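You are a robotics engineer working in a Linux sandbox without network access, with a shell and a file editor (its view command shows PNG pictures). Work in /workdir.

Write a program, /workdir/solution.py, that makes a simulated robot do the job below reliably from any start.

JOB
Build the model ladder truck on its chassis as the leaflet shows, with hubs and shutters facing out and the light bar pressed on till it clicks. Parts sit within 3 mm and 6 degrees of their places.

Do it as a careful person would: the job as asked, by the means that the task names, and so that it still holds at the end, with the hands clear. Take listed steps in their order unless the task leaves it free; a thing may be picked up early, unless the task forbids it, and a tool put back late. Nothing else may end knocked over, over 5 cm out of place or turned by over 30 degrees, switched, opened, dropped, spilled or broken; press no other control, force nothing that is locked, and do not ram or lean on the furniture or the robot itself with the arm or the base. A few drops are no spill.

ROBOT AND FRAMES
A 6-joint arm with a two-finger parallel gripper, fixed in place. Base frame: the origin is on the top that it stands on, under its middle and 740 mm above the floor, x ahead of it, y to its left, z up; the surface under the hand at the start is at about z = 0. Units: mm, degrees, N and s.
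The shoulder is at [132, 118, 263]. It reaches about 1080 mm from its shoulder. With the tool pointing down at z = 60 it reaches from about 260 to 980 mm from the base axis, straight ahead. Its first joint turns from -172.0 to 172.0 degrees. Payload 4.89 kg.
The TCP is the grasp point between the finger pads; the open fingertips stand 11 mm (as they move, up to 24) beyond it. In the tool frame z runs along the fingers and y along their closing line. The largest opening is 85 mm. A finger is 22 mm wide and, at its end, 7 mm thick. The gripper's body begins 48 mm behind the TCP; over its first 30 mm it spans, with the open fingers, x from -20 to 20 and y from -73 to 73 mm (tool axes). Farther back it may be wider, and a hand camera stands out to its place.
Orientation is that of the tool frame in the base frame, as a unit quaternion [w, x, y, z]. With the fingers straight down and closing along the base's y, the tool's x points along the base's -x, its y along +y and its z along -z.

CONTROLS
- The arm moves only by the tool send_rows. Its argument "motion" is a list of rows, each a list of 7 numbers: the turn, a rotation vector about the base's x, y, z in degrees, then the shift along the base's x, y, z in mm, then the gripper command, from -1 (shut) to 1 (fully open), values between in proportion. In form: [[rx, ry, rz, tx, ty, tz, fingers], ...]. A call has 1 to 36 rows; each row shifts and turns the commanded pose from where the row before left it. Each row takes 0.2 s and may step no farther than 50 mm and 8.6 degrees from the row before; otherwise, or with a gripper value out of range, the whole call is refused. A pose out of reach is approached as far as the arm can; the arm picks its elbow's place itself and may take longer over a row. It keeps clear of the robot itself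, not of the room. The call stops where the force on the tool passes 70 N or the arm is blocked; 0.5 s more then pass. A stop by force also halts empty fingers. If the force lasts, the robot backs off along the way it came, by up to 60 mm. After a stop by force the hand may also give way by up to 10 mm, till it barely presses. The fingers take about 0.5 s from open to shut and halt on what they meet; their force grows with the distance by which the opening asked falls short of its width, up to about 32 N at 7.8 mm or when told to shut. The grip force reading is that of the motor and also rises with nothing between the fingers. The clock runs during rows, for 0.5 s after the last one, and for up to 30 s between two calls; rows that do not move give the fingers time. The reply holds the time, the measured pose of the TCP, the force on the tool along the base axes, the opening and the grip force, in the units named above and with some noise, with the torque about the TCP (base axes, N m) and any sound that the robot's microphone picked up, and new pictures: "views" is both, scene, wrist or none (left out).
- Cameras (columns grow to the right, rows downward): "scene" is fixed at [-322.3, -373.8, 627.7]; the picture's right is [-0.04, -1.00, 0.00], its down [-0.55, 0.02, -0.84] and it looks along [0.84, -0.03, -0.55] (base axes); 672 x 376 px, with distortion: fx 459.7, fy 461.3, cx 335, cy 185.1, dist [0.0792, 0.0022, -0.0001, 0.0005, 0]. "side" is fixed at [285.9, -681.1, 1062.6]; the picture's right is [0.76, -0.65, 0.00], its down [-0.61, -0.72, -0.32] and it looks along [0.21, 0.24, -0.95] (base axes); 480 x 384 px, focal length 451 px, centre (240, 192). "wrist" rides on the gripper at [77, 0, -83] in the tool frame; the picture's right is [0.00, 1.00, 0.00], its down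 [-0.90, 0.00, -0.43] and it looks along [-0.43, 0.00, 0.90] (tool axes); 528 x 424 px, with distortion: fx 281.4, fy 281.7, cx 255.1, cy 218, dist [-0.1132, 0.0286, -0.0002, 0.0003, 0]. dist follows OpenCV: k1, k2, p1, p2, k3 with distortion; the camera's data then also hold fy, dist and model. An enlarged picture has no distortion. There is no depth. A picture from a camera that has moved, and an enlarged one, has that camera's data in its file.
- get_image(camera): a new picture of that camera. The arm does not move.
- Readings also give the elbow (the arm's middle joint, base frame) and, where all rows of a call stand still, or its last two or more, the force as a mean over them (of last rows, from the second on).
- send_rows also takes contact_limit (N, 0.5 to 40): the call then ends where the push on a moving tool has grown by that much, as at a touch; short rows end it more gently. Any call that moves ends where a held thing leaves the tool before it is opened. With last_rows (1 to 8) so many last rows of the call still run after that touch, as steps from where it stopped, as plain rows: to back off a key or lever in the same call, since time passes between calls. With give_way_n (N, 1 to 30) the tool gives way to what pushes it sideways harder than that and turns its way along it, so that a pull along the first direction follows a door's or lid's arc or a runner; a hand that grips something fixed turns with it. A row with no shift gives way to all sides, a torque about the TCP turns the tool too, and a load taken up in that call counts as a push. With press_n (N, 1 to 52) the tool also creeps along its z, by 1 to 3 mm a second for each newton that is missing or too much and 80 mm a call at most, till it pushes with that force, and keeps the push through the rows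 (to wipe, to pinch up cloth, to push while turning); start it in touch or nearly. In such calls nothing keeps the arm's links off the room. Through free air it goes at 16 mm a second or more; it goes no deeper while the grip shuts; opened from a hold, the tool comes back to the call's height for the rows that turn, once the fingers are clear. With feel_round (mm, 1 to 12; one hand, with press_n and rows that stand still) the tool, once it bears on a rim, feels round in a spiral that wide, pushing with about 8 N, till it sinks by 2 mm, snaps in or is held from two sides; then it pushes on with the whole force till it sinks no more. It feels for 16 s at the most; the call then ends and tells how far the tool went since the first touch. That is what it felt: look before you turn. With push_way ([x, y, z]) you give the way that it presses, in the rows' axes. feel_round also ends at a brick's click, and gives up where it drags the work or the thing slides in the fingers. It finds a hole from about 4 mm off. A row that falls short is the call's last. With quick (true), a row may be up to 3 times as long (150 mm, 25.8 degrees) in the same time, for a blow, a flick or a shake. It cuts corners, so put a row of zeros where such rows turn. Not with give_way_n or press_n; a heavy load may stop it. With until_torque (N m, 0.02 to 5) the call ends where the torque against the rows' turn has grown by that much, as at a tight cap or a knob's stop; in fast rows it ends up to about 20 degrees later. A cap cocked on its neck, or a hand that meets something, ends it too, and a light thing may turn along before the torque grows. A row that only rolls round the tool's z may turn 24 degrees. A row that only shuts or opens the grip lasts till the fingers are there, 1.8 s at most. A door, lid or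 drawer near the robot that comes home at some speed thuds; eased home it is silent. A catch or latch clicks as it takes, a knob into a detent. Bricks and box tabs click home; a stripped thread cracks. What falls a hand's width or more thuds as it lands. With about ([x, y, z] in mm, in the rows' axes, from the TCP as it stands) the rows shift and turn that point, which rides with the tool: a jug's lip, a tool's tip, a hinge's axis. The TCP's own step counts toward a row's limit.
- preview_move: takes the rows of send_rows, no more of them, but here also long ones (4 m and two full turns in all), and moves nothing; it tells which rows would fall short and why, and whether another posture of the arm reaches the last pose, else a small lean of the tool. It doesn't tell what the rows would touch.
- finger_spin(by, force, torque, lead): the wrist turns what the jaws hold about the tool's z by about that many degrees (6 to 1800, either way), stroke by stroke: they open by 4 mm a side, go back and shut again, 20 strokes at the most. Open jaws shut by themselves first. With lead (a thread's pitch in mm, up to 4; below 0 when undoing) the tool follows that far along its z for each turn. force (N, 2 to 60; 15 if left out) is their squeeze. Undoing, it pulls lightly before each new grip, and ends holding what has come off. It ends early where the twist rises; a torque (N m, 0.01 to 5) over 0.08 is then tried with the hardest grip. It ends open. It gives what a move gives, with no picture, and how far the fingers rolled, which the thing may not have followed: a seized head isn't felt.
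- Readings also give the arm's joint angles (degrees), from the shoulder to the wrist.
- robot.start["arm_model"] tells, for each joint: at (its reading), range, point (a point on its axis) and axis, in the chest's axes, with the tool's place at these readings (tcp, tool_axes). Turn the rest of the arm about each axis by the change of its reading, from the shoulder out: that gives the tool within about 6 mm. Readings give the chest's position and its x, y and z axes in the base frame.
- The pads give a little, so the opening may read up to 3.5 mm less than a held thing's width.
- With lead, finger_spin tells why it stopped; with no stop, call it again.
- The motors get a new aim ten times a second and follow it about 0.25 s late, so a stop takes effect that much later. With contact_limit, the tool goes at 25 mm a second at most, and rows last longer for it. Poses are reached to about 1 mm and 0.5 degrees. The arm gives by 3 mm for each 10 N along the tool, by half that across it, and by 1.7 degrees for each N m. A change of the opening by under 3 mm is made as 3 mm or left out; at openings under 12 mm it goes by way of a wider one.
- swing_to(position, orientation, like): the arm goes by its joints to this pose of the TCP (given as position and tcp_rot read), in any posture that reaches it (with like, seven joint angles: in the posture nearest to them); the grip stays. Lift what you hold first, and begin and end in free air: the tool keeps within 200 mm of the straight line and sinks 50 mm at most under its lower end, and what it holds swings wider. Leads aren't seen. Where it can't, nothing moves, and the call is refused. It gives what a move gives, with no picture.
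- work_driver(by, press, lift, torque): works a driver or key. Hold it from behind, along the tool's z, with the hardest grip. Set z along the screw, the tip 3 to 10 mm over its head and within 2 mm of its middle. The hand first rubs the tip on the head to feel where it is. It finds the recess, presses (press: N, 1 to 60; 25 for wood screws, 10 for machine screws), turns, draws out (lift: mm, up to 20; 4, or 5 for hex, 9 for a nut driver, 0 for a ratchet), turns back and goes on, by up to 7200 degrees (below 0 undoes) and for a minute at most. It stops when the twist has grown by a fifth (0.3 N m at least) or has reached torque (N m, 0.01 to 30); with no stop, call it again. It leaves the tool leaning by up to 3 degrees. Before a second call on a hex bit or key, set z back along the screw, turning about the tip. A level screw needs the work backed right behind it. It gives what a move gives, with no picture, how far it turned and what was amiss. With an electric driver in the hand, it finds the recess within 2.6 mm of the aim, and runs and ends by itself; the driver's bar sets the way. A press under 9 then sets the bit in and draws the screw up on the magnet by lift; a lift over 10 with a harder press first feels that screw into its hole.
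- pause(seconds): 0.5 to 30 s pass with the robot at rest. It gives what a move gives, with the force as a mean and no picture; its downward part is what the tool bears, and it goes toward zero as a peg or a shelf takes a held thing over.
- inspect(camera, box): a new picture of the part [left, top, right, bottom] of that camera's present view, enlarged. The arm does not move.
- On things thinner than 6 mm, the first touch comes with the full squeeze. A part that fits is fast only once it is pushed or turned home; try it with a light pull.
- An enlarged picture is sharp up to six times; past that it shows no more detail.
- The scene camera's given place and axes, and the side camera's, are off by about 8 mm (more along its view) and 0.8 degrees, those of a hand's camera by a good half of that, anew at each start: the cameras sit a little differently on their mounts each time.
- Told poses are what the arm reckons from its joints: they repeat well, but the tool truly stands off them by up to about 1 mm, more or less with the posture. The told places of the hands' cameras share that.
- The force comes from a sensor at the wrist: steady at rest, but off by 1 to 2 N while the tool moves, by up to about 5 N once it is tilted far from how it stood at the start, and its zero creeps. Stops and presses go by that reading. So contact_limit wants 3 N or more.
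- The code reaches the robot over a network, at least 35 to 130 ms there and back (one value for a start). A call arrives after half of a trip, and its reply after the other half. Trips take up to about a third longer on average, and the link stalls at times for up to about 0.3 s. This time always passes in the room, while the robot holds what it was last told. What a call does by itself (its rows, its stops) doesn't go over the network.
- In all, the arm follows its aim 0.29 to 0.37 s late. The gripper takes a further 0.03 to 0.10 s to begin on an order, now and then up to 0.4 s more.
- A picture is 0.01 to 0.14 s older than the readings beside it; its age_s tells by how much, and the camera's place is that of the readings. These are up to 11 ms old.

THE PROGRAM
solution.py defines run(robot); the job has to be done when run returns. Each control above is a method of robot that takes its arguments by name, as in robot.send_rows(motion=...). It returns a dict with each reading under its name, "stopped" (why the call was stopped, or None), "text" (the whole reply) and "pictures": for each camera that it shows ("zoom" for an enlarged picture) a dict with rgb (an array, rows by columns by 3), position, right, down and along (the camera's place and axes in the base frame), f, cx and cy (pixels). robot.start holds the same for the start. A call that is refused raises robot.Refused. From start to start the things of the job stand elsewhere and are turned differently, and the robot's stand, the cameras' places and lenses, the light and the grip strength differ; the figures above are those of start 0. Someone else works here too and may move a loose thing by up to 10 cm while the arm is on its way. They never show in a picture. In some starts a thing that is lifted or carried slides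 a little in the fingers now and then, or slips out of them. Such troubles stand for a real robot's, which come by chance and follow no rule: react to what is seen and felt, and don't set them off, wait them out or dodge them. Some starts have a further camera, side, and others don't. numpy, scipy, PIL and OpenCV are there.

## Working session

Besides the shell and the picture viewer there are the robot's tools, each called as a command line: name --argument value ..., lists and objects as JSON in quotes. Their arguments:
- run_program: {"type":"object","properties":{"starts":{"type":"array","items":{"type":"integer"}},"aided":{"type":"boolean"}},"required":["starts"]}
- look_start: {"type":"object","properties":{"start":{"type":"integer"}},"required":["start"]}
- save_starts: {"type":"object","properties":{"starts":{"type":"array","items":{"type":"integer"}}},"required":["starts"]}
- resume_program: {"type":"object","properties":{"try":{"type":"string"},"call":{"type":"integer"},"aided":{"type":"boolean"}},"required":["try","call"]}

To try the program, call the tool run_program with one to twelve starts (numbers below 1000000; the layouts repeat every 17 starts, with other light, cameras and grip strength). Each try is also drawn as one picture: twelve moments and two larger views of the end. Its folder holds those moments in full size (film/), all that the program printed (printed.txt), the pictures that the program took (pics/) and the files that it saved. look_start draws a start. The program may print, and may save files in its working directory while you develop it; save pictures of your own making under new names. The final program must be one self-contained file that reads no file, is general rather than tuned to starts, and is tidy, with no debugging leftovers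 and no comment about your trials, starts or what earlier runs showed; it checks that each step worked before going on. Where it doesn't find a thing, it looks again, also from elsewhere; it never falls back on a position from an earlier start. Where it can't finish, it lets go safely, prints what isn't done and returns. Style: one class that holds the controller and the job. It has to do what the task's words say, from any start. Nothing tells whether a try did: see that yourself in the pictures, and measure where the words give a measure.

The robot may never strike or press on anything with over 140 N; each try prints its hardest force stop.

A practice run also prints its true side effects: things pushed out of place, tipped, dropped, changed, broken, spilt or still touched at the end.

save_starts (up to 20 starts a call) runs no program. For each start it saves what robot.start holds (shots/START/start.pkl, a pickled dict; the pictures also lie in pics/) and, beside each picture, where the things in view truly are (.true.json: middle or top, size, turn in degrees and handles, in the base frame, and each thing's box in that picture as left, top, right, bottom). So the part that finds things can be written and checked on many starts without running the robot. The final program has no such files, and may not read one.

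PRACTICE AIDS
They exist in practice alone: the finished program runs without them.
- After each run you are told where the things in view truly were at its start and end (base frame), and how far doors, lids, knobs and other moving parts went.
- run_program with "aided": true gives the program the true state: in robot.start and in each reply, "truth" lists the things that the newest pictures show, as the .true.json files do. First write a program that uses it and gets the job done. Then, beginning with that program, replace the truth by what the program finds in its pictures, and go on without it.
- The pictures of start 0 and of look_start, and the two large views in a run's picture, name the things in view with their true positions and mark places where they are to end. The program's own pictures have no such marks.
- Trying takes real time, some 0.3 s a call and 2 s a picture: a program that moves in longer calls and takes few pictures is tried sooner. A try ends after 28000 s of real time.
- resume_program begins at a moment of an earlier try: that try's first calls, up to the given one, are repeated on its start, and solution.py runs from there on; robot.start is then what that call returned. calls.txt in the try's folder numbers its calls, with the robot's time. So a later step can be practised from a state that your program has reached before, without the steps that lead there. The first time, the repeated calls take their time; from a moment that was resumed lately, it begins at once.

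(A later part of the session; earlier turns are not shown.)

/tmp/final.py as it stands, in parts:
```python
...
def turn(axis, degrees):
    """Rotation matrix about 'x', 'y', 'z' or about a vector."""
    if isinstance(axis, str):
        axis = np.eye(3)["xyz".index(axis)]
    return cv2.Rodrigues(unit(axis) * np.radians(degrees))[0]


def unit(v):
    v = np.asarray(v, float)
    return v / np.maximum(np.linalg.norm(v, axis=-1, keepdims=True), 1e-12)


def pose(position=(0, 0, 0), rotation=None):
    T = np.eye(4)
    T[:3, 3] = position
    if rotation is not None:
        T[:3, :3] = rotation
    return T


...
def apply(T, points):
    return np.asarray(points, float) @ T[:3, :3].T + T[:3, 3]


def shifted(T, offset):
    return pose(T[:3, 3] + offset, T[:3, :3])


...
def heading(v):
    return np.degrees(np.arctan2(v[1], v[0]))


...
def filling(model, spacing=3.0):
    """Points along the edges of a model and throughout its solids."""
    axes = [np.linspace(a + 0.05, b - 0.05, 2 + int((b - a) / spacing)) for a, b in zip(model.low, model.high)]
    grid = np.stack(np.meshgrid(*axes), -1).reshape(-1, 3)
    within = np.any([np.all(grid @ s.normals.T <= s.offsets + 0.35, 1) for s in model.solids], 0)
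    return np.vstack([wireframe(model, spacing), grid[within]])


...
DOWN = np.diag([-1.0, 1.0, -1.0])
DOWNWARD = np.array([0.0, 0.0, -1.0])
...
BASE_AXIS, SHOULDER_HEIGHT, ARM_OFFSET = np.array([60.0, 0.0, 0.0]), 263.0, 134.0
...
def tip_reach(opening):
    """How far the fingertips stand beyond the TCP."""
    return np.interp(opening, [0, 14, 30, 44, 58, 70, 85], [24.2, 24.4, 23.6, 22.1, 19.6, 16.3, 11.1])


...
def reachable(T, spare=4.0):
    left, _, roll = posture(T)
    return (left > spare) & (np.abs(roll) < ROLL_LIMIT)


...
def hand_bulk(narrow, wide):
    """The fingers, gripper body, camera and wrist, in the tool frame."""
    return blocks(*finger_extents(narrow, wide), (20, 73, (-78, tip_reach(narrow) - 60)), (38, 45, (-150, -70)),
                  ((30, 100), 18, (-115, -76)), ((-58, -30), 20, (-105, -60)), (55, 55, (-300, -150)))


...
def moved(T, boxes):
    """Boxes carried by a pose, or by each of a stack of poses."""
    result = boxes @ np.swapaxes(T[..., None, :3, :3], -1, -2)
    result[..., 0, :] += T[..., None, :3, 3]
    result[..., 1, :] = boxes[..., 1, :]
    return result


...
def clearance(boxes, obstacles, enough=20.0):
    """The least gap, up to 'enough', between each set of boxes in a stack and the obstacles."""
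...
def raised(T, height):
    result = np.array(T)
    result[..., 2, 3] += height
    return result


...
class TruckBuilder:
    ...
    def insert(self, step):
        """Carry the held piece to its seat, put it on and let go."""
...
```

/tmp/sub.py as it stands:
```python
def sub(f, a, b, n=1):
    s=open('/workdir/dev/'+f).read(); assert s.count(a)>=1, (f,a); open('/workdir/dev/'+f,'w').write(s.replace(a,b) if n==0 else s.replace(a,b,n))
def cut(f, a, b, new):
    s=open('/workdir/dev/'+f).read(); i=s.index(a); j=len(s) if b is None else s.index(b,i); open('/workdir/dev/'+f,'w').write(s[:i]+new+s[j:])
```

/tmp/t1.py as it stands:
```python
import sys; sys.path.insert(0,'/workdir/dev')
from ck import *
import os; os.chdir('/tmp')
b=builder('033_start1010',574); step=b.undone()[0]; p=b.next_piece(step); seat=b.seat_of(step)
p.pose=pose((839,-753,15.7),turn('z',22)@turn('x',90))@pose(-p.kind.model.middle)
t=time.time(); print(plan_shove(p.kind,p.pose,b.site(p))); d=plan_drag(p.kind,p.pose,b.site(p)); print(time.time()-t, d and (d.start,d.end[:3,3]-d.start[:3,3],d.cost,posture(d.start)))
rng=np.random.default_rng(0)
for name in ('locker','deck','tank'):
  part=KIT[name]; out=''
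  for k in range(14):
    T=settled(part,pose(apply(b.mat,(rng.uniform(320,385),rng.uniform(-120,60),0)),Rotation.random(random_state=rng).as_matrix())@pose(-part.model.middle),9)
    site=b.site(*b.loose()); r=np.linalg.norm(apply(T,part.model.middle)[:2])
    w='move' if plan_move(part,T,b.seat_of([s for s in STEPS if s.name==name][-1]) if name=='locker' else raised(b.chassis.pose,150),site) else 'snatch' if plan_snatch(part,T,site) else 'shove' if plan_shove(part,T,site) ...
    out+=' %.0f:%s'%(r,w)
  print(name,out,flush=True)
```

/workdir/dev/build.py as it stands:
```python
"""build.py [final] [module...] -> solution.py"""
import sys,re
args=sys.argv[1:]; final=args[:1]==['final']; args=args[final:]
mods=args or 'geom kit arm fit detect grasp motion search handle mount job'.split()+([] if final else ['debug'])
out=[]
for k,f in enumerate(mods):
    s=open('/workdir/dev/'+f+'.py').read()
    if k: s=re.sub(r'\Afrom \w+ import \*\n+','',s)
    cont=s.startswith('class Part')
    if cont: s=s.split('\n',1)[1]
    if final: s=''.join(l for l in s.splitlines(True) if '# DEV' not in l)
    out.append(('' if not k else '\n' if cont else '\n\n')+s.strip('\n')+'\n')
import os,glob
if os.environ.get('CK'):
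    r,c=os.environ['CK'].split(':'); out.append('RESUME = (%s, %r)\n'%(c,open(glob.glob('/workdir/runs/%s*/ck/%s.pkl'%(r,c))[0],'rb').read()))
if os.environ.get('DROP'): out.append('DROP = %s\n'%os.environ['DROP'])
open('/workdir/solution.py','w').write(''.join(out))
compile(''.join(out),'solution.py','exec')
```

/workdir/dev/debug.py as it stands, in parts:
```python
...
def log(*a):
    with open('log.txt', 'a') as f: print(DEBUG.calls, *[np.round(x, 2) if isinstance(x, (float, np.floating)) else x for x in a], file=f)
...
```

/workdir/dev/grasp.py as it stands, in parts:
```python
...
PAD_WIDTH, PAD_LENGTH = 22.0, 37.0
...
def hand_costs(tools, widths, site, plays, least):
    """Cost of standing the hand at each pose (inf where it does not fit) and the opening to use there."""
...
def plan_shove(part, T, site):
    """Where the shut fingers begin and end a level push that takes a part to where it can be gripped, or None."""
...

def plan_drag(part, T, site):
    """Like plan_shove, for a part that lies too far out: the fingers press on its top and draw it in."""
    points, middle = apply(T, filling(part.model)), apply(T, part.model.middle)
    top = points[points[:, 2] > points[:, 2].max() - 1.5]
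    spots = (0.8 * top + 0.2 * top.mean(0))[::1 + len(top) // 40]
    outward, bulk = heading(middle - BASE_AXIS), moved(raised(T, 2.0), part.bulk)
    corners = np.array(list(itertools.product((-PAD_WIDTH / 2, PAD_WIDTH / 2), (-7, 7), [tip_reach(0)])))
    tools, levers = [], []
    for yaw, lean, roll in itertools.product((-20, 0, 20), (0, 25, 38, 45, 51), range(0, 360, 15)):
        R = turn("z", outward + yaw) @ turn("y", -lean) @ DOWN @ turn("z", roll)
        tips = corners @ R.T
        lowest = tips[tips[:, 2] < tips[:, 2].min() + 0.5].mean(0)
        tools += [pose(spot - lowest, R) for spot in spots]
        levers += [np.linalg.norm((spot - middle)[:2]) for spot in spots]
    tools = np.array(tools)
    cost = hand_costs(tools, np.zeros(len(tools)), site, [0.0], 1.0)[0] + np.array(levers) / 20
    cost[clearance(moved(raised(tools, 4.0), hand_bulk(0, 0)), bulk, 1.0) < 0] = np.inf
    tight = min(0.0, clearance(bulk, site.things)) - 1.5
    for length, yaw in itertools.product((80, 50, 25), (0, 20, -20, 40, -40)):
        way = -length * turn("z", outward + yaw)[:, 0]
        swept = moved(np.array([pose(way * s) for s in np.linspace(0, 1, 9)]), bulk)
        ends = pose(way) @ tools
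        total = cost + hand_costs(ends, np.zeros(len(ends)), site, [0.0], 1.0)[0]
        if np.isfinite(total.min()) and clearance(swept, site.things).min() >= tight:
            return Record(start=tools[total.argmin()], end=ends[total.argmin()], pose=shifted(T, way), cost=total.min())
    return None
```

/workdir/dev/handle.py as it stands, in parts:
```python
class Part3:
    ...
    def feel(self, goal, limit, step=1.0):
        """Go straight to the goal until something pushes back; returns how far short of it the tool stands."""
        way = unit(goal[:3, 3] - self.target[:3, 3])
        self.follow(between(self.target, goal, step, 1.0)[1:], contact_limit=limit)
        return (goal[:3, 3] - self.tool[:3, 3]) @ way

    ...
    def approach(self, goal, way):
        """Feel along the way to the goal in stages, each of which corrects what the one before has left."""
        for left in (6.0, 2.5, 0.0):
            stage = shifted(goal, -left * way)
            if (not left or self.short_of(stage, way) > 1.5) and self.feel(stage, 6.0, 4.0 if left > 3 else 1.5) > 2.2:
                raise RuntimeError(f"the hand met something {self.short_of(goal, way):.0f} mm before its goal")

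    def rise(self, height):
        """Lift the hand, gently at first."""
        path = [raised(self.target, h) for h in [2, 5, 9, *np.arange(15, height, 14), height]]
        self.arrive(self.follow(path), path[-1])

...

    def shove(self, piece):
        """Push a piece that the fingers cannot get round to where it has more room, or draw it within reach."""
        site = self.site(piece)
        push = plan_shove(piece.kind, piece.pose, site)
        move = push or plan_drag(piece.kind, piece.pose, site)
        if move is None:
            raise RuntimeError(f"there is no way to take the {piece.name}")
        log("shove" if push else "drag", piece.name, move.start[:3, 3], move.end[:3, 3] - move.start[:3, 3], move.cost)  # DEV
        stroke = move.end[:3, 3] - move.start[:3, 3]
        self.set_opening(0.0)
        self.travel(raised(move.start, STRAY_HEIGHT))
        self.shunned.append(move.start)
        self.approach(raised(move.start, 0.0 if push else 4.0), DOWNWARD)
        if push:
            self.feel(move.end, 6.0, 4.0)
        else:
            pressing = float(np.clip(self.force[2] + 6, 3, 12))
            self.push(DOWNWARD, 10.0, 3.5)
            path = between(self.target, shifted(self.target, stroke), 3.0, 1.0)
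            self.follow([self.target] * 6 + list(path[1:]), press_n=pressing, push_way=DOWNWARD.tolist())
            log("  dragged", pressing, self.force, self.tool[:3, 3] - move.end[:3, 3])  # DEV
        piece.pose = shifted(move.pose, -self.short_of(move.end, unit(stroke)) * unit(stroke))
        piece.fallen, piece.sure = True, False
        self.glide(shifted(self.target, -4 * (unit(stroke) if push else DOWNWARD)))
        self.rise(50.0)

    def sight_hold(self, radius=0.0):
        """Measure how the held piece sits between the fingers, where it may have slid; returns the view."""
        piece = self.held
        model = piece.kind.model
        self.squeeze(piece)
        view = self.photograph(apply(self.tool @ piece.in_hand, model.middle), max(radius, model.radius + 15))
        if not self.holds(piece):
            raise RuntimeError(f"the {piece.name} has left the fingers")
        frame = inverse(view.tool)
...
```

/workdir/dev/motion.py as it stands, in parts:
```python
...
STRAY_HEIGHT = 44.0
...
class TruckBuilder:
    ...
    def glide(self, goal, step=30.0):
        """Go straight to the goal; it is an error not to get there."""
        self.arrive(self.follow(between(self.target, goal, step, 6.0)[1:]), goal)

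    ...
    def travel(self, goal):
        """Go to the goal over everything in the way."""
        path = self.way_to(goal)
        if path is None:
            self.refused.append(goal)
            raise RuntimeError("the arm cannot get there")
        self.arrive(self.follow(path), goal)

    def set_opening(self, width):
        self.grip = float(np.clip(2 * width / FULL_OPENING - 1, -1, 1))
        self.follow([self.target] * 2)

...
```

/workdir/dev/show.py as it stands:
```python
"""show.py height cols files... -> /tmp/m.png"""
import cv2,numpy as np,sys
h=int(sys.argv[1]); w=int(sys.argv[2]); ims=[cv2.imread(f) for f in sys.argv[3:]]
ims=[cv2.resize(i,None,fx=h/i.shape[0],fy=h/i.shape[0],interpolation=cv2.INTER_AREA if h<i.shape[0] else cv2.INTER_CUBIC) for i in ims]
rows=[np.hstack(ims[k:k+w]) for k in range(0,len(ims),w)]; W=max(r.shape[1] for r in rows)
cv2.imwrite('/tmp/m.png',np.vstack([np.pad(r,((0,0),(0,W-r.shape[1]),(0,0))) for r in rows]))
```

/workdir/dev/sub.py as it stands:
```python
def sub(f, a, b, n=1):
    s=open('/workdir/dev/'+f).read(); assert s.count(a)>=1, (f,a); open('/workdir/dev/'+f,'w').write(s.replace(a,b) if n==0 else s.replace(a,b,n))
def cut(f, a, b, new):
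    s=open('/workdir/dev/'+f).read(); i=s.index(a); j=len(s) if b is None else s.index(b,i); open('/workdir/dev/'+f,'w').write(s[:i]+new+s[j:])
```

```bash
cd /workdir && python - <<'E'
import sys; sys.path.insert(0,'/workdir/dev')
from sub import *
cut('grasp.py','def plan_drag(',None,'''def plan_hook(part, T, site):
    """Like plan_shove, for a part that lies too far out: the fingers lean over it and draw it in by its far side."""
    points, middle = apply(T, filling(part.model)), apply(T, part.model.middle)
    outward, bulk, options = heading(middle - BASE_AXIS), moved(T, part.bulk), []
    turns = np.array([pose(rotation=turn("z", outward + yaw) @ turn("y", -lean) @ DOWN @ turn("z", roll))
                      for yaw in (-10, 10) for lean in (25, 38, 45, 51) for roll in range(0, 360, 15)])
    lowest = np.array([apply(R, (-np.sign(R[2, 0]) * PAD_WIDTH / 2, -np.sign(R[2, 1]) * 7, tip_reach(0))) for R in turns])
    tight = min(0.0, clearance(raised(np.eye(4), 2.0)[:3, 3] * [[1], [0], [0], [0], [0]] + bulk, site.things)) - 1.5
    return None
''')
cut('grasp.py','def plan_hook(',None,'''def plan_hook(part, T, site):
    """Like plan_shove, for a part that lies too far out: the fingers lean over it and draw it in by its far side."""
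    middle, options = apply(T, part.model.middle), []
    points, bulk = apply(T, filling(part.model)) - middle, moved(raised(T, 2.0), part.bulk)
    outward, tight = heading(middle - BASE_AXIS), min(0.0, clearance(bulk, site.things)) - 1.5
    turns = np.array([pose(rotation=turn("z", outward + yaw) @ turn("y", -lean) @ DOWN @ turn("z", roll))
                      for yaw in (0, 15) for lean in (25, 38, 45, 51) for roll in range(0, 360, 15)])
    corners = np.c_[-np.sign(turns[:, 2, :2]) * [PAD_WIDTH / 2, 7], np.full(len(turns), tip_reach(0))]
    turns[:, :3, 3] = -np.einsum("nij,nj->ni", turns[:, :3, :3], corners)
    for swerve, length in itertools.product(range(-60, 61, 15), (60, 35)):
        frame = turn("z", outward + 180 + swerve)
        way, local = frame[:, 0], points @ frame
        swept = moved(np.array([pose(way * s) for s in np.linspace(0, length - 10, 6)]), bulk)
        if clearance(swept, site.things).min() < tight:
            continue
        for aside in np.linspace(local[:, 1].min() + 6, local[:, 1].max() - 6, 9):
            strip = local[np.abs(local[:, 1] - aside) < 4]
            rear, top = strip[:, 0].min(), strip[strip[:, 0] < strip[:, 0].min() + 4, 2].max()
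            spots = middle + np.array([(rear - gap, aside, top - 4.5) for gap in (4, 8, 12, 18)]) @ frame.T
            starts = np.concatenate([pose(spot) @ turns for spot in spots])
            starts = starts[reachable(starts)]
            starts = starts[clearance(moved(starts, hand_bulk(0, 0)), moved(T, part.bulk), 2.0) > 1.0]
            ends = pose(way * length) @ starts
            cost = sum(hand_costs(tools, np.zeros(len(tools)), site, [0.0], 1.0)[0] for tools in (starts, ends))
            if np.isfinite(cost).any():
                k, price = cost.argmin(), abs(swerve) / 10 + abs(aside) / 8 - length / 20
                options.append(Record(start=starts[k], end=ends[k], pose=shifted(T, way * length / 2),
                                      cost=cost[k] / 2 + price))
    return min(options, key=lambda o: o.cost, default=None)
''')
cut('handle.py','''    def shove(self, piece):''','''    def sight_hold(''','''    def shove(self, piece):
        """Push a piece that the fingers cannot get round to where it has more room, or draw it within reach."""
        site = self.site(piece)
        push = plan_shove(piece.kind, piece.pose, site) or plan_hook(piece.kind, piece.pose, site)
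        if push is None:
            raise RuntimeError(f"there is no way to take the {piece.name}")
        log("shove", piece.name, push.start[:3, 3], push.start[:3, 2], push.end[:3, 3] - push.start[:3, 3], push.cost)  # DEV
        self.set_opening(0.0)
        self.travel(raised(push.start, STRAY_HEIGHT))
        self.shunned.append(push.start)
        self.approach(push.start, DOWNWARD)
        short = self.feel(push.end, 6.0, 4.0)
        log("  shoved, short", short, self.force)  # DEV
        way = unit(push.end[:3, 3] - push.start[:3, 3])
        piece.pose, piece.fallen, piece.sure = shifted(push.pose, -short * way), True, False
        self.glide(shifted(self.target, -4 * way))
        self.rise(50.0)

''')
E
python dev/build.py; sed -i 's/plan_drag/plan_hook/g; s/'"'drag'"'/'"'hook'"'/' /tmp/t1.py; python /tmp/t1.py
```

```text
None
1.244065523147583 (array([[   0.67,   -0.54,    0.51,  772.84],
       [  -0.29,   -0.82,   -0.49, -777.31],
       [   0.68,    0.18,   -0.71,   43.96],
       [   0.  ,    0.  ,    0.  ,    1.  ]]), array([14.54, 58.21,  0.  ]), np.float64(13.558327527972537), (np.float64(6.293235240744707), np.float64(-56.86400015042543), np.float64(155.84706595262787)))
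locker  1130:move 1132:move 1145:NONE 1109:snatch 1129:snatch 1134:move 1127:hook 1128:snatch 1100:snatch 1111:move 1115:move 1110:snatch 1126:snatch 1139:NONE
deck  1143:hook 1096:hook 1152:NONE 1108:hook 1129:move 1150:NONE 1154:NONE 1097:snatch 1108:hook 1127:hook 1097:move 1097:snatch 1145:NONE 1140:hook
tank  1121:NONE 1141:NONE 1101:move 1128:hook 1155:NONE 1110:hook 1152:move 1095:move 1149:NONE 1121:move 1127:hook 1130:NONE 1144:move 1114:move
```

```bash
cd /workdir && CK=033_start1010:574 python dev/build.py
```

```text
(no output)
```

resume_program --try "033_start1010" --call 634 --aided true

```text
start 1010: the program ran to its end; ended at 1561 s after 460 calls; force stops 0; side effects: none; picture: runs/035_start1010/film.png
truly, at the start (base frame, mm): model truck chassis middle [661.0, -428.0, 34.0], turned -45.0 degrees; model wheel middle [521.0, -435.0, 23.0], turned -45.0 degrees; model wheel middle [565.0, -479.0, 23.0], turned -45.0 degrees; model wheel middle [609.0, -522.0, 23.0], turned -45.0 degrees; model wheel middle [653.0, -566.0, 23.0], turned -45.0 degrees; silver bumper middle [483.0, -346.0, 18.0], turned 98.0 degrees; cab floor middle [487.0, -232.0, 24.0], turned -45.0 degrees; red cab shell middle [420.0, -298.0, 28.0], turned -45.0 degrees; white cab roof middle [393.0, -467.0, 18.0], turned 88.0 degrees; silver pump house middle [353.0, -207.0, 30.0], turned 61.0 degrees; blue water tank middle [908.0, -611.0, 26.0], turned -41.0 degrees; red side locker middle [821.0, -614.0, 23.0], turned -45.0 degrees; red side locker middle [826.0, -723.0, 23.0], turned 48.0 degrees; silver top deck middle [718.0, -696.0, 17.0], turned -137.0 degrees; yellow ladder pivot middle [604.0, -663.0, 24.0], turned -71.0 degrees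; black ladder rest middle [284.0, -349.0, 22.0], turned -61.0 degrees
truly, at the end (base frame, mm): model truck chassis middle [661.0, -428.0, 34.0], turned -45.0 degrees; model wheel middle [593.0, -394.0, 37.0], turned -45.0 degrees; model wheel middle [626.0, -361.0, 37.0], turned 135.0 degrees; model wheel middle [680.0, -483.0, 37.0], turned 135.0 degrees; model wheel middle [714.0, -449.0, 37.0], turned -45.0 degrees; silver bumper middle [582.0, -349.0, 48.0], turned -43.0 degrees; cab floor middle [610.0, -378.0, 68.0], turned -45.0 degrees; red cab shell middle [610.0, -378.0, 75.0], turned -45.0 degrees; white cab roof middle [609.0, -378.0, 99.0], turned -45.0 degrees; silver pump house middle [644.0, -411.0, 74.0], turned 135.0 degrees; blue water tank middle [697.0, -465.0, 70.0], turned -45.0 degrees; red side locker middle [713.0, -449.0, 67.0], turned 135.0 degrees; red side locker middle [682.0, -481.0, 67.0], turned -45.0 degrees; silver top deck middle [697.0, -465.0, 89.0], turned -44.0 degrees; yellow ladder pivot middle [720.0, -487.0, 105.0], turned -45.0 degrees; black ladder rest middle [644.0, -411.0, 102.0], turned 134.0 degrees
The truck is built.
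```

```bash
cd /workdir; cut -c1-200 runs/035_start1010/log.txt | grep "shove\|plan\|shut\|TROUBLE\|final\|END\|search" | head -50; sed -n 1,30p runs/033_start211/log.txt >/dev/null; for r in 033_start211:330:352 033_start211:1095:1110 033_start211:1340:1400 033_start1014:445:470; do IFS=: read a b c <<< $r; echo "# $r"; awk -v b=$b -v c=$c '$1>=b && $1<=c' runs/$a/log.txt | cut -c1-170; done
```

```text
607 search locker False [0.55 0.43 0.34 0.31] [362.4  -24.54 -14.51   0.01   0.1    0.99]
607 search locker True [0.83 0.81 0.69 0.68] [370.76 -28.59   6.77  -0.     1.    -0.01]
619 shove locker [ 773.88 -778.42   42.48] [ 0.51 -0.49 -0.71] [14.54 58.21  0.  ] 13.55
626   shoved, short 20.64 [ 2.7  0.2 -1.5]
637 plan w28+36 tip [29.85  5.98 14.  ] dir [-0.77 -0.64  0.  ] lean 50 cost 18.6  SNATCH
651   shut 28.1 5.3 of 28.0 at [ 0.17  0.23 -0.16  0.22  0.07  0.42] [ 2.9 -0.6 -0.8]
675 plan w13+14 tip [ 6.47  0.   15.63] dir [ 0.64  0.   -0.77] lean 50 cost 19.93 [0.   0.   1.   8.25] 
685   shut 13.3 5.3 of 13.4 at [ 0.47 -0.22 -0.12  0.08 -0.02 -0.06] [ 0.4 -2.6  1.8]
705 plan w13+14 tip [-40.    0.   24.5] dir [ 0.  0. -1.] lean 0 cost 7.08  
715   shut 13.3 4.9 of 13.4 at [ 0.71  0.    0.02 -0.48  0.19  0.18] [ 0.  -0.4  0.1]
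745 plan w58+26 tip [-1.73 -0.    3.42] dir [-0.5  -0.   -0.87] lean 30 cost 12.69  SNATCH
757   shut 62.5 5.3 of 58.0 at [ 1.24  0.1  -3.2   0.21 -0.01 -0.14] [-0.7 -2.8  7.2]
791 plan w58+14 tip [0.  0.  2.8] dir [ 0.  0. -1.] lean 0 cost 1.83  
801   shut 58.1 4.9 of 58.0 at [ 0.13  0.87 -0.27  0.53  0.11  0.37] [-0.6  0.1 -0.3]
828 plan w36+14 tip [0. 0. 7.] dir [ 0.  0. -1.] lean 0 cost 1.11  
838   shut 35.9 4.9 of 36.0 at [ 0.4  -0.25  0.01 -0.19 -0.54 -0.13] [-0.6 -0.1 -0.1]
865 plan w36+14 tip [ 0.   0.  10.2] dir [ 0.  0. -1.] lean 0 cost 0.91  
875   shut 35.9 4.9 of 36.0 at [-0.26  0.29  0.17 -0.07  0.07 -0.18] [-0.2 -0.1 -0.5]
909 plan w27+14 tip [0.   0.   1.28] dir [ 0.  0. -1.] lean 0 cost 1.25  
919   shut 26.6 4.1 of 27.3 at [-0.27 -0.16  0.66  0.36  0.03  0.2 ] [ 0.1 -0.2 -0.3]
946 plan w48+14 tip [0. 0. 5.] dir [ 0.  0. -1.] lean 0 cost 1.94  
956   shut 48.1 5.3 of 48.0 at [-0.29 -0.9   0.2  -0.11 -0.05  0.13] [ 0.2 -0.1 -0.5]
988 plan w20+14 tip [-0.    0.    9.39] dir [ 0.  0. -1.] lean 0 cost 2.31  
998   shut 20.4 5.3 of 20.1 at [-0.07  0.17  0.14  0.18 -0.03 -0.06] [-0.2  0.3 -0.4]
1032 final wheel r0.60 s0.64 c0.93 n84 [-0.02  0.08 -0.05  0.28  0.   -0.18] [-0.02  0.08 -0.05]
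1032 final wheel r0.50 s0.57 c0.88 n141 [-0.16  0.36 -0.28  0.51 -0.02  0.  ] [-0.16  0.36 -0.28]
1032 final wheel r0.63 s0.69 c0.92 n91 [-0.37 -0.   -0.04  0.23 -0.03 -0.05] [-0.37 -0.   -0.04]
1032 final wheel r0.60 s0.68 c0.88 n95 [ 0.05 -0.43 -0.21  0.26  0.05 -0.04] [ 0.05 -0.43 -0.21]
1032 final bell r0.65 s0.76 c0.86 n100 [ 1.01 -0.63 -0.15  0.06 -0.08 -0.06] [ 0.58 -0.09 -0.14]
1032 final locker r0.57 s0.73 c0.78 n444 [ 0.34  0.56 -0.38  0.35  0.   -0.01] [ 0.34  0.56 -0.38]
1032 final locker r0.49 s0.71 c0.69 n481 [ 1.8  -0.8   0.73  0.71  0.73  0.58] [ 1.8  -0.8   0.73]
1032 final ladder rest r0.72 s0.73 c0.98 n179 [ 0.05  1.18 -0.24  0.34 -0.13 -0.43] [ 0.02  1.35 -0.29]
1032 final pivot r0.72 s0.78 c0.93 n201 [-0.84  0.02  0.1   0.16  0.24 -0.29] [-0.97  0.96  0.15]
1032 final light bar r0.73 s0.80 c0.92 n233 [-0.1  -0.08  0.6  -0.03  0.02 -0.1 ] [-0.46 -0.17  0.84]
1032 final upper ladder r0.64 s0.80 c0.80 n857 [ 0.11 -1.1  -0.31 -0.17 -0.04  0.11] [-0.43 -0.29 -0.05]
1034 END real 1026 s
# 033_start211:330:352
332   truck s0.78 n3040 [ 0.63 -0.08 -0.02  0.01  0.04 -0.08]
332 check wheel r0.60 s0.68 c0.89 n284 lead 51 [ 0.09 -0.64 -0.2  -0.01  0.05 -0.13]
332 ===== bumper
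338 examine bumper r0.68 s0.78 c0.87 n306 lead 88 [ 0.   -0.2  -0.05 -0.18 -0.78 -0.22]
338 plan w58+14 tip [2.5 0.  4. ] dir [ 0.  0. -1.] lean 0 cost 2.28  
342 pick bumper r0.49 s0.68 c0.72 n185 [ 0.01  0.26 -0.08 -0.01  0.01  0.16]
349   shut 48.8 0.1 of 58.0 at [ 0.08  0.04  0.39 -0.17 -0.01 -0.06] [ 0.3 -0.5  0. ]
350 TROUBLE the fingers did not get the bumper
# 033_start211:1095:1110
1099   shut 20.4 5.3 of 20.1 at [-0.59 -0.17 -0.24 -0.26  0.06 -0.31] [-0.2 -0.9 -0.3]
1101   hold r0.59 s0.74 c0.80 n443 [-0.03  0.49 -0.25] [-0.29  0.11  0.19] 20.4
1104   hold r0.57 s0.66 c0.85 n438 [ 0.55 -0.05  0.77] [-0.    1.09  0.07] 20.4
1104   truck s0.76 n712 [-0.08  0.32 -0.07  0.05  0.02 -0.02]
1106    stopped: stopped in row 2: the held thing left the tool; the commanded pose is now the measured one
1106 TROUBLE the upper ladder has slipped out of the fingers
# 033_start211:1340:1400
1350 search upper ladder True [0.36] [-80.98 106.19 138.74  -0.53  -0.74   0.43]
1359 examine upper ladder r0.15 s0.19 c0.75 n981 lead 9 [  3.04  13.53   6.7    9.91 -45.59 171.44]
1359 plan w14+14 tip [-0.   -6.55  7.1 ] dir [0. 1. 0.] lean 0 cost 18.87 [-0.   -0.71  0.71 15.72] 
1363 pick upper ladder r0.71 s0.77 c0.92 n113 [-0.73 -0.07  0.65  0.01  0.    0.03]
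1369   shut 14.0 4.9 of 14.2 at [-0.16 -0.53  0.45  0.06  0.06  0.36] [-0.2 -0.5  0.3]
1372   hold r0.64 s0.71 c0.90 n66 [-0.54 -0.01  0.04] [0.   0.09 0.01] 14.0
1376   hold r0.54 s0.69 c0.78 n67 [0.05 0.75 0.03] [ 0.13 -0.04  0.28] 14.0
1379 put down upper ladder 0 1.21 [-0.3 -0.8 -1.1]
1390 examine upper ladder r0.46 s0.65 c0.70 n1224 lead 87 [-0.29 -7.06 -1.15  8.38 -0.   -0.12]
1390 plan w20+14 tip [9.   0.   9.39] dir [ 0.  0. -1.] lean 8 cost 2.97  
1394 pick upper ladder r0.30 s0.65 c0.46 n460 [-0.56  0.44  0.24 -0.01  0.18  0.  ]
1394 TROUBLE the upper ladder is not where it was
# 033_start1014:445:470
447   truck s0.67 n1914 [-0.18 -0.38  0.37 -0.05 -0.05 -0.06]
447 check cab shell r0.73 s0.77 c0.95 n1472 lead 126 [-0.39 -0.41  0.36  0.15  0.12 -0.26]
447 ===== cab roof
453 examine cab roof r0.69 s0.71 c0.96 n388 lead 38 [ 0.59 -0.08  0.32 -3.27 -0.58  0.13]
456 examine cab roof r0.59 s0.62 c0.97 n573 lead 52 [ 0.59 -0.27  0.05 -1.18 -1.1   0.01]
456 plan w60+14 tip [ 0.  -0.   6.5] dir [-0. -0. -1.] lean 0 cost 2.06  
460 pick cab roof r0.66 s0.68 c0.97 n213 [-0.31  0.4   0.25 -0.16  0.01  0.2 ]
466   shut 55.3 0.2 of 60.0 at [-0.59 -0.36  0.26 -0.37 -0.04  0.18] [-0.4 -0.7  0.6]
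467 TROUBLE the fingers did not get the cab roof
```

```bash
cd /workdir && for r in 033_start211:350:372 033_start211:1107:1345 033_start211:1395:1412 033_start1014:468:490; do IFS=: read a b c <<< $r; echo "# $r"; awk -v b=$b -v c=$c '$1>=b && $1<=c' runs/$a/log.txt | cut -c1-170; done; f=runs/033_start211/fits; g=runs/033_start1014/fits; ls $f | awk -F_ '$1>=335 && $1<=365 || $1>1106' | tr '\n' ' '; ls $g | awk -F_ '$1>=450 && $1<=485' | tr '\n' ' '
```

```text
# 033_start211:350:372
350 TROUBLE the fingers did not get the bumper
357 examine bumper r0.02 s0.12 c0.13 n313 lead 5 [  -1.31    7.28    5.41    0.54    8.59 -179.48]
# 033_start211:1107:1345
1117 examine upper ladder r0.32 s0.44 c0.72 n1068 lead 20 [ 7.88  1.7   5.83  6.26 -0.33 -0.94]
1121 examine upper ladder r0.32 s0.44 c0.74 n1010 lead 25 [ -0.99  -7.51   2.91  -0.57  55.8  170.39]
1148 search upper ladder True [0.29 0.25] [  0.15  89.46 130.17   0.25  -0.8    0.55]
1211 search upper ladder True [0.3  0.23 0.22 0.21] [  1.06 111.27 153.05   0.64   0.77   0.02]
1274 search upper ladder True [0.37 0.25] [ -3.55  85.5  112.07   0.01  -0.97   0.24]
1283 examine upper ladder r0.43 s0.68 c0.63 n889 lead 101 [-14.56   2.79  10.82 165.79   0.93   0.1 ]
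# 033_start211:1395:1412
1404 examine upper ladder r0.46 s0.66 c0.71 n1232 lead 89 [ 0.25 -1.53  1.29 -8.18 -0.13 -0.05]
1404 plan w20+14 tip [9.   0.   9.39] dir [ 0.  0. -1.] lean 0 cost 2.82  
1408 pick upper ladder r0.44 s0.75 c0.59 n493 [-0.62 -0.02  0.17 -0.11  0.08  0.08]
# 033_start1014:468:490
474 examine cab roof r0.02 s0.27 c0.07 n388 lead 10 [  2.22  -0.71  -5.4   -2.06 -21.46 -87.41]
0338_examine_bumper.jpg 0342_pick_bumper.jpg 0357_examine_bumper.jpg 1121_examine_upper_ladder.jpg 1283_examine_upper_ladder.jpg 1359_examine_upper_ladder.jpg 1363_pick_upper_ladder.jpg 1372_hold_upper_ladder.jpg 1376_hold_upper_ladder.jpg 1390_examine_upper_ladder.jpg 1394_pick_upper_ladder.jpg 1404_examine_upper_ladder.jpg 1408_pick_upper_ladder.jpg 1416_hold_upper_ladder.jpg 1419_hold_upper_ladder.jpg 1424_hold_upper_ladder.jpg 1435_check_upper_ladder.jpg 1447_final.jpg 1447_truck.jpg 0456_examine_cab_roof.jpg 0460_pick_cab_roof.jpg 0474_examine_cab_roof.jpg 
```

```bash
cd /workdir && f=runs/033_start211/fits; python dev/show.py 300 1 $f/1121_examine_upper_ladder.jpg $f/1283_examine_upper_ladder.jpg $f/1390_examine_upper_ladder.jpg $f/1394_pick_upper_ladder.jpg; grep -n -A22 "def ladder\|def upper\|def lower" dev/kit.py | head -70
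```

```text
177:def lower_ladder_kind():
178-    body = (84.3, 13.65, (0, 9.3))
179-    solids = [box(84.3, (10.75 * k, 13.65 * k), (0, 9.3), WHITE, 0.4) for k in SIDES]
180-    solids += [box((81.2 * k, 84.3 * k), 13.65, (0, 9.3), WHITE, 0.4) for k in SIDES]
181-    solids += [box((x - 1.5, x + 1.5), 10.75, (0, 2), WHITE) for x in np.linspace(-70, 70, 12)]
182-    solids += [lathe([(2, 0), (2, 5)], SILVER, pose((72.2, 13.65 * k, 4.6), turn("x", -90 * k)), 12) for k in SIDES]
183-    return kind(shape(*solids), [body, ((70.2, 74.2), 18.6, (2.6, 6.6))], [("y", *body), ("z", *body)],
184-                mistakes=about("z", 180) + [pose((12.7 * k, 0, 0)) for k in SIDES], entry=12.0)
185-
186-
187:def upper_ladder_kind():
188-    body = (80.3, 10.05, (0, 14.2))
189-    solids = [box(80.3, (7.65 * k, 10.05 * k), (0, 14.2), SILVER, 0.4) for k in SIDES]
190-    solids += [box((x - 1.35, x + 1.35), 7.65, (0, 1.8), SILVER) for x in np.linspace(-79, 79, 13)]
191-    return kind(shape(*solids), [body], [("y", *body), ("z", *body)], about("z", 180),
192-                mistakes=[pose((13.2 * k, 0, 0)) for k in SIDES], entry=9.0)
193-
194-
195-def bar_kind():
196-    body = (6.4, 24, (0, 13))
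197-    model = shape(box(6.4, 24, (0, 8.2), BLACK, 0.4), box(6.4, 6, (8.2, 13), WHITE, 1.2),
198-                  *[box(6.4, (6 * k, 24 * k), (8.2, 13), RED, 1.2) for k in SIDES])
199-    return kind(model, [body], [("y", *body), ("x", *body)], about("z", 180), snaps=True, stance=0.0)
200-
201-
202-KIT = {"chassis": chassis_kind(), "cradle": cradle_kind(), "wheel": wheel_kind(), "bumper": bumper_kind(),
203-       "cab floor": floor_kind(), "bell": bell_kind(), "cab shell": shell_kind(), "cab roof": roof_kind(),
204-       "pump house": house_kind(), "tank": tank_kind(), "locker": locker_kind(), "deck": deck_kind(),
205-       "ladder rest": rest_kind(), "pivot": pivot_kind(), "lower ladder": lower_ladder_kind(),
206-       "light bar": bar_kind(), "upper ladder": upper_ladder_kind()}
207-KIT["cradled wheel"] = kind(shape(*KIT["wheel"].model.solids, *KIT["cradle"].model.solids), [(17.3, 12.15, (0, 28))],
208-                            mistakes=about("z", 180))
209-
```

View /tmp/m.png

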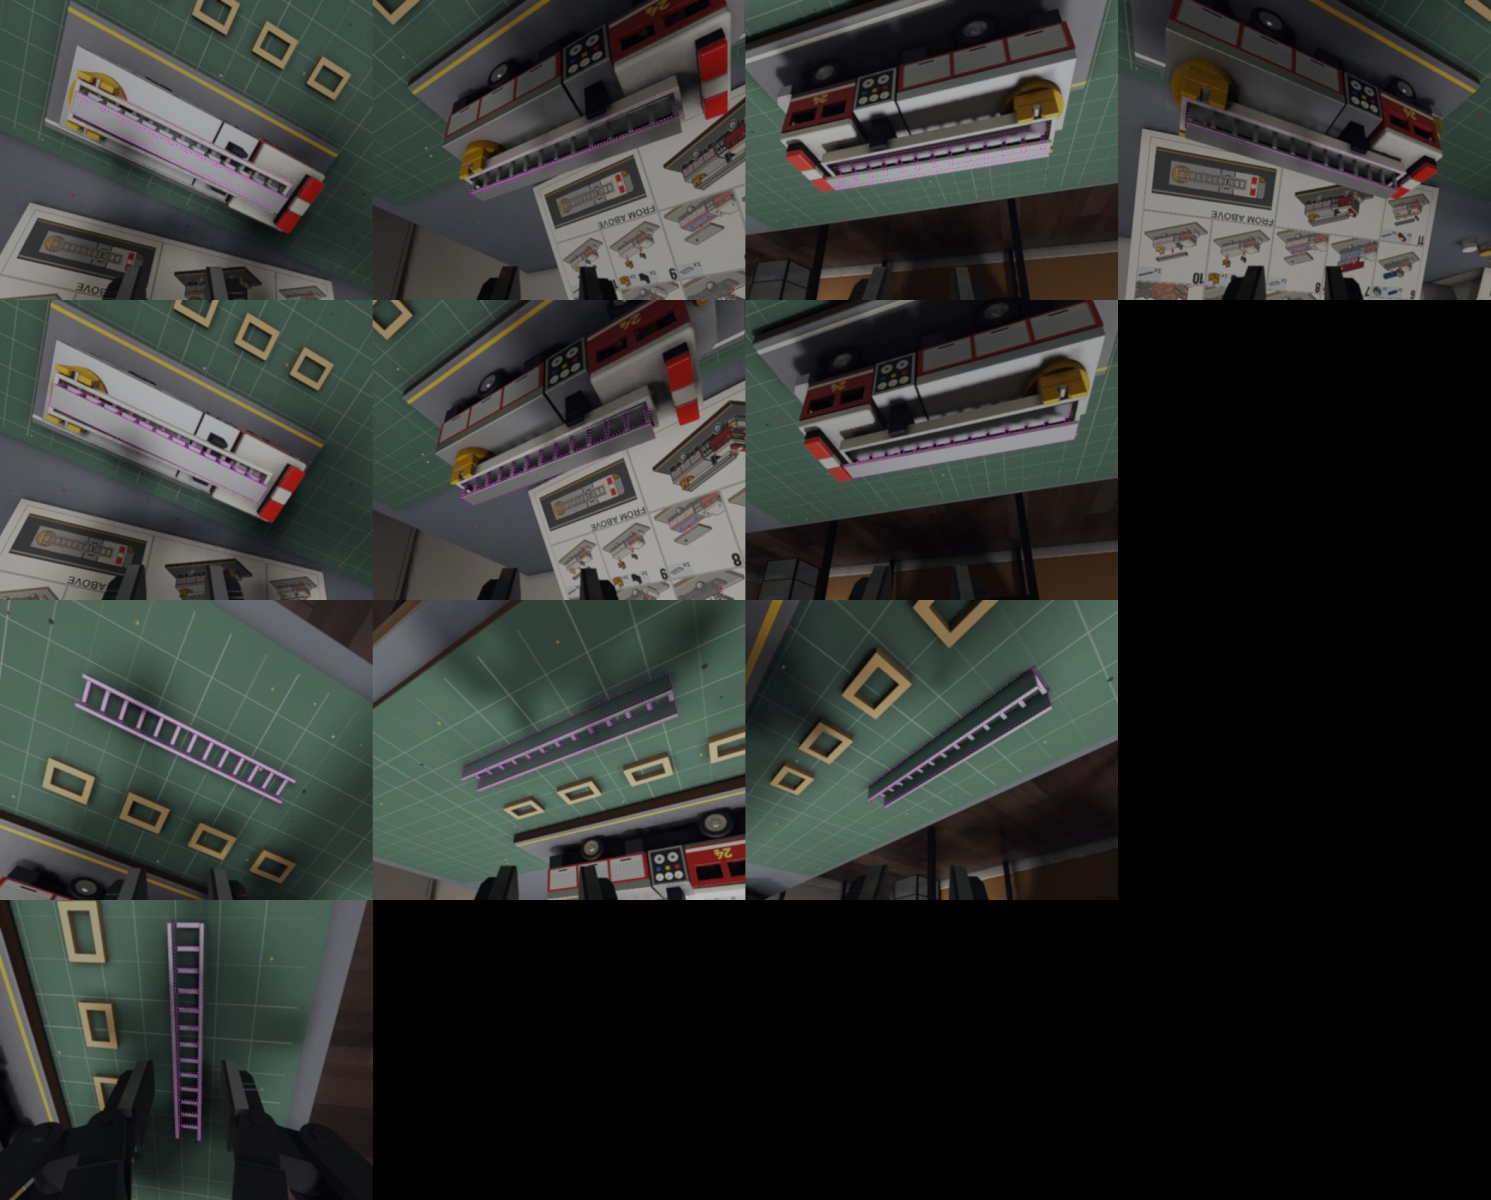

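```bash
cd /workdir && wc -l dev/*.py | tail -40 && python dev/lint.py
```

```text
    20 dev/ck.py
    22 dev/dd.py
    67 dev/debug.py
   348 dev/detect.py
    84 dev/fit.py
   353 dev/geom.py
   290 dev/grasp.py
   177 dev/handle.py
   158 dev/job.py
   226 dev/kit.py
    30 dev/layouts.py
    20 dev/lint.py
    19 dev/m_ch.py
    23 dev/m_p.py
    60 dev/meas.py
     8 dev/mont.py
   212 dev/motion.py
   191 dev/mount.py
    75 dev/pmodels.py
    19 dev/rect.py
    13 dev/rr.py
   208 dev/search.py
     6 dev/show.py
     4 dev/sub.py
    10 dev/sum.py
    10 dev/t.py
    16 dev/t_bell.py
    30 dev/t_cal.py
    31 dev/t_far.py
    33 dev/t_hub.py
    26 dev/t_hub2.py
     9 dev/t_hub3.py
    10 dev/t_mat.py
    24 dev/t_mem.py
    22 dev/t_moved.py
    23 dev/t_plan.py
    18 dev/x_inner.py
    19 dev/x_survey.py
    15 dev/x_track.py
  3204 total
2360 lines; unused ['__init__']
classes ['TruckBuilder']
undefined set()
fields never read set()
```

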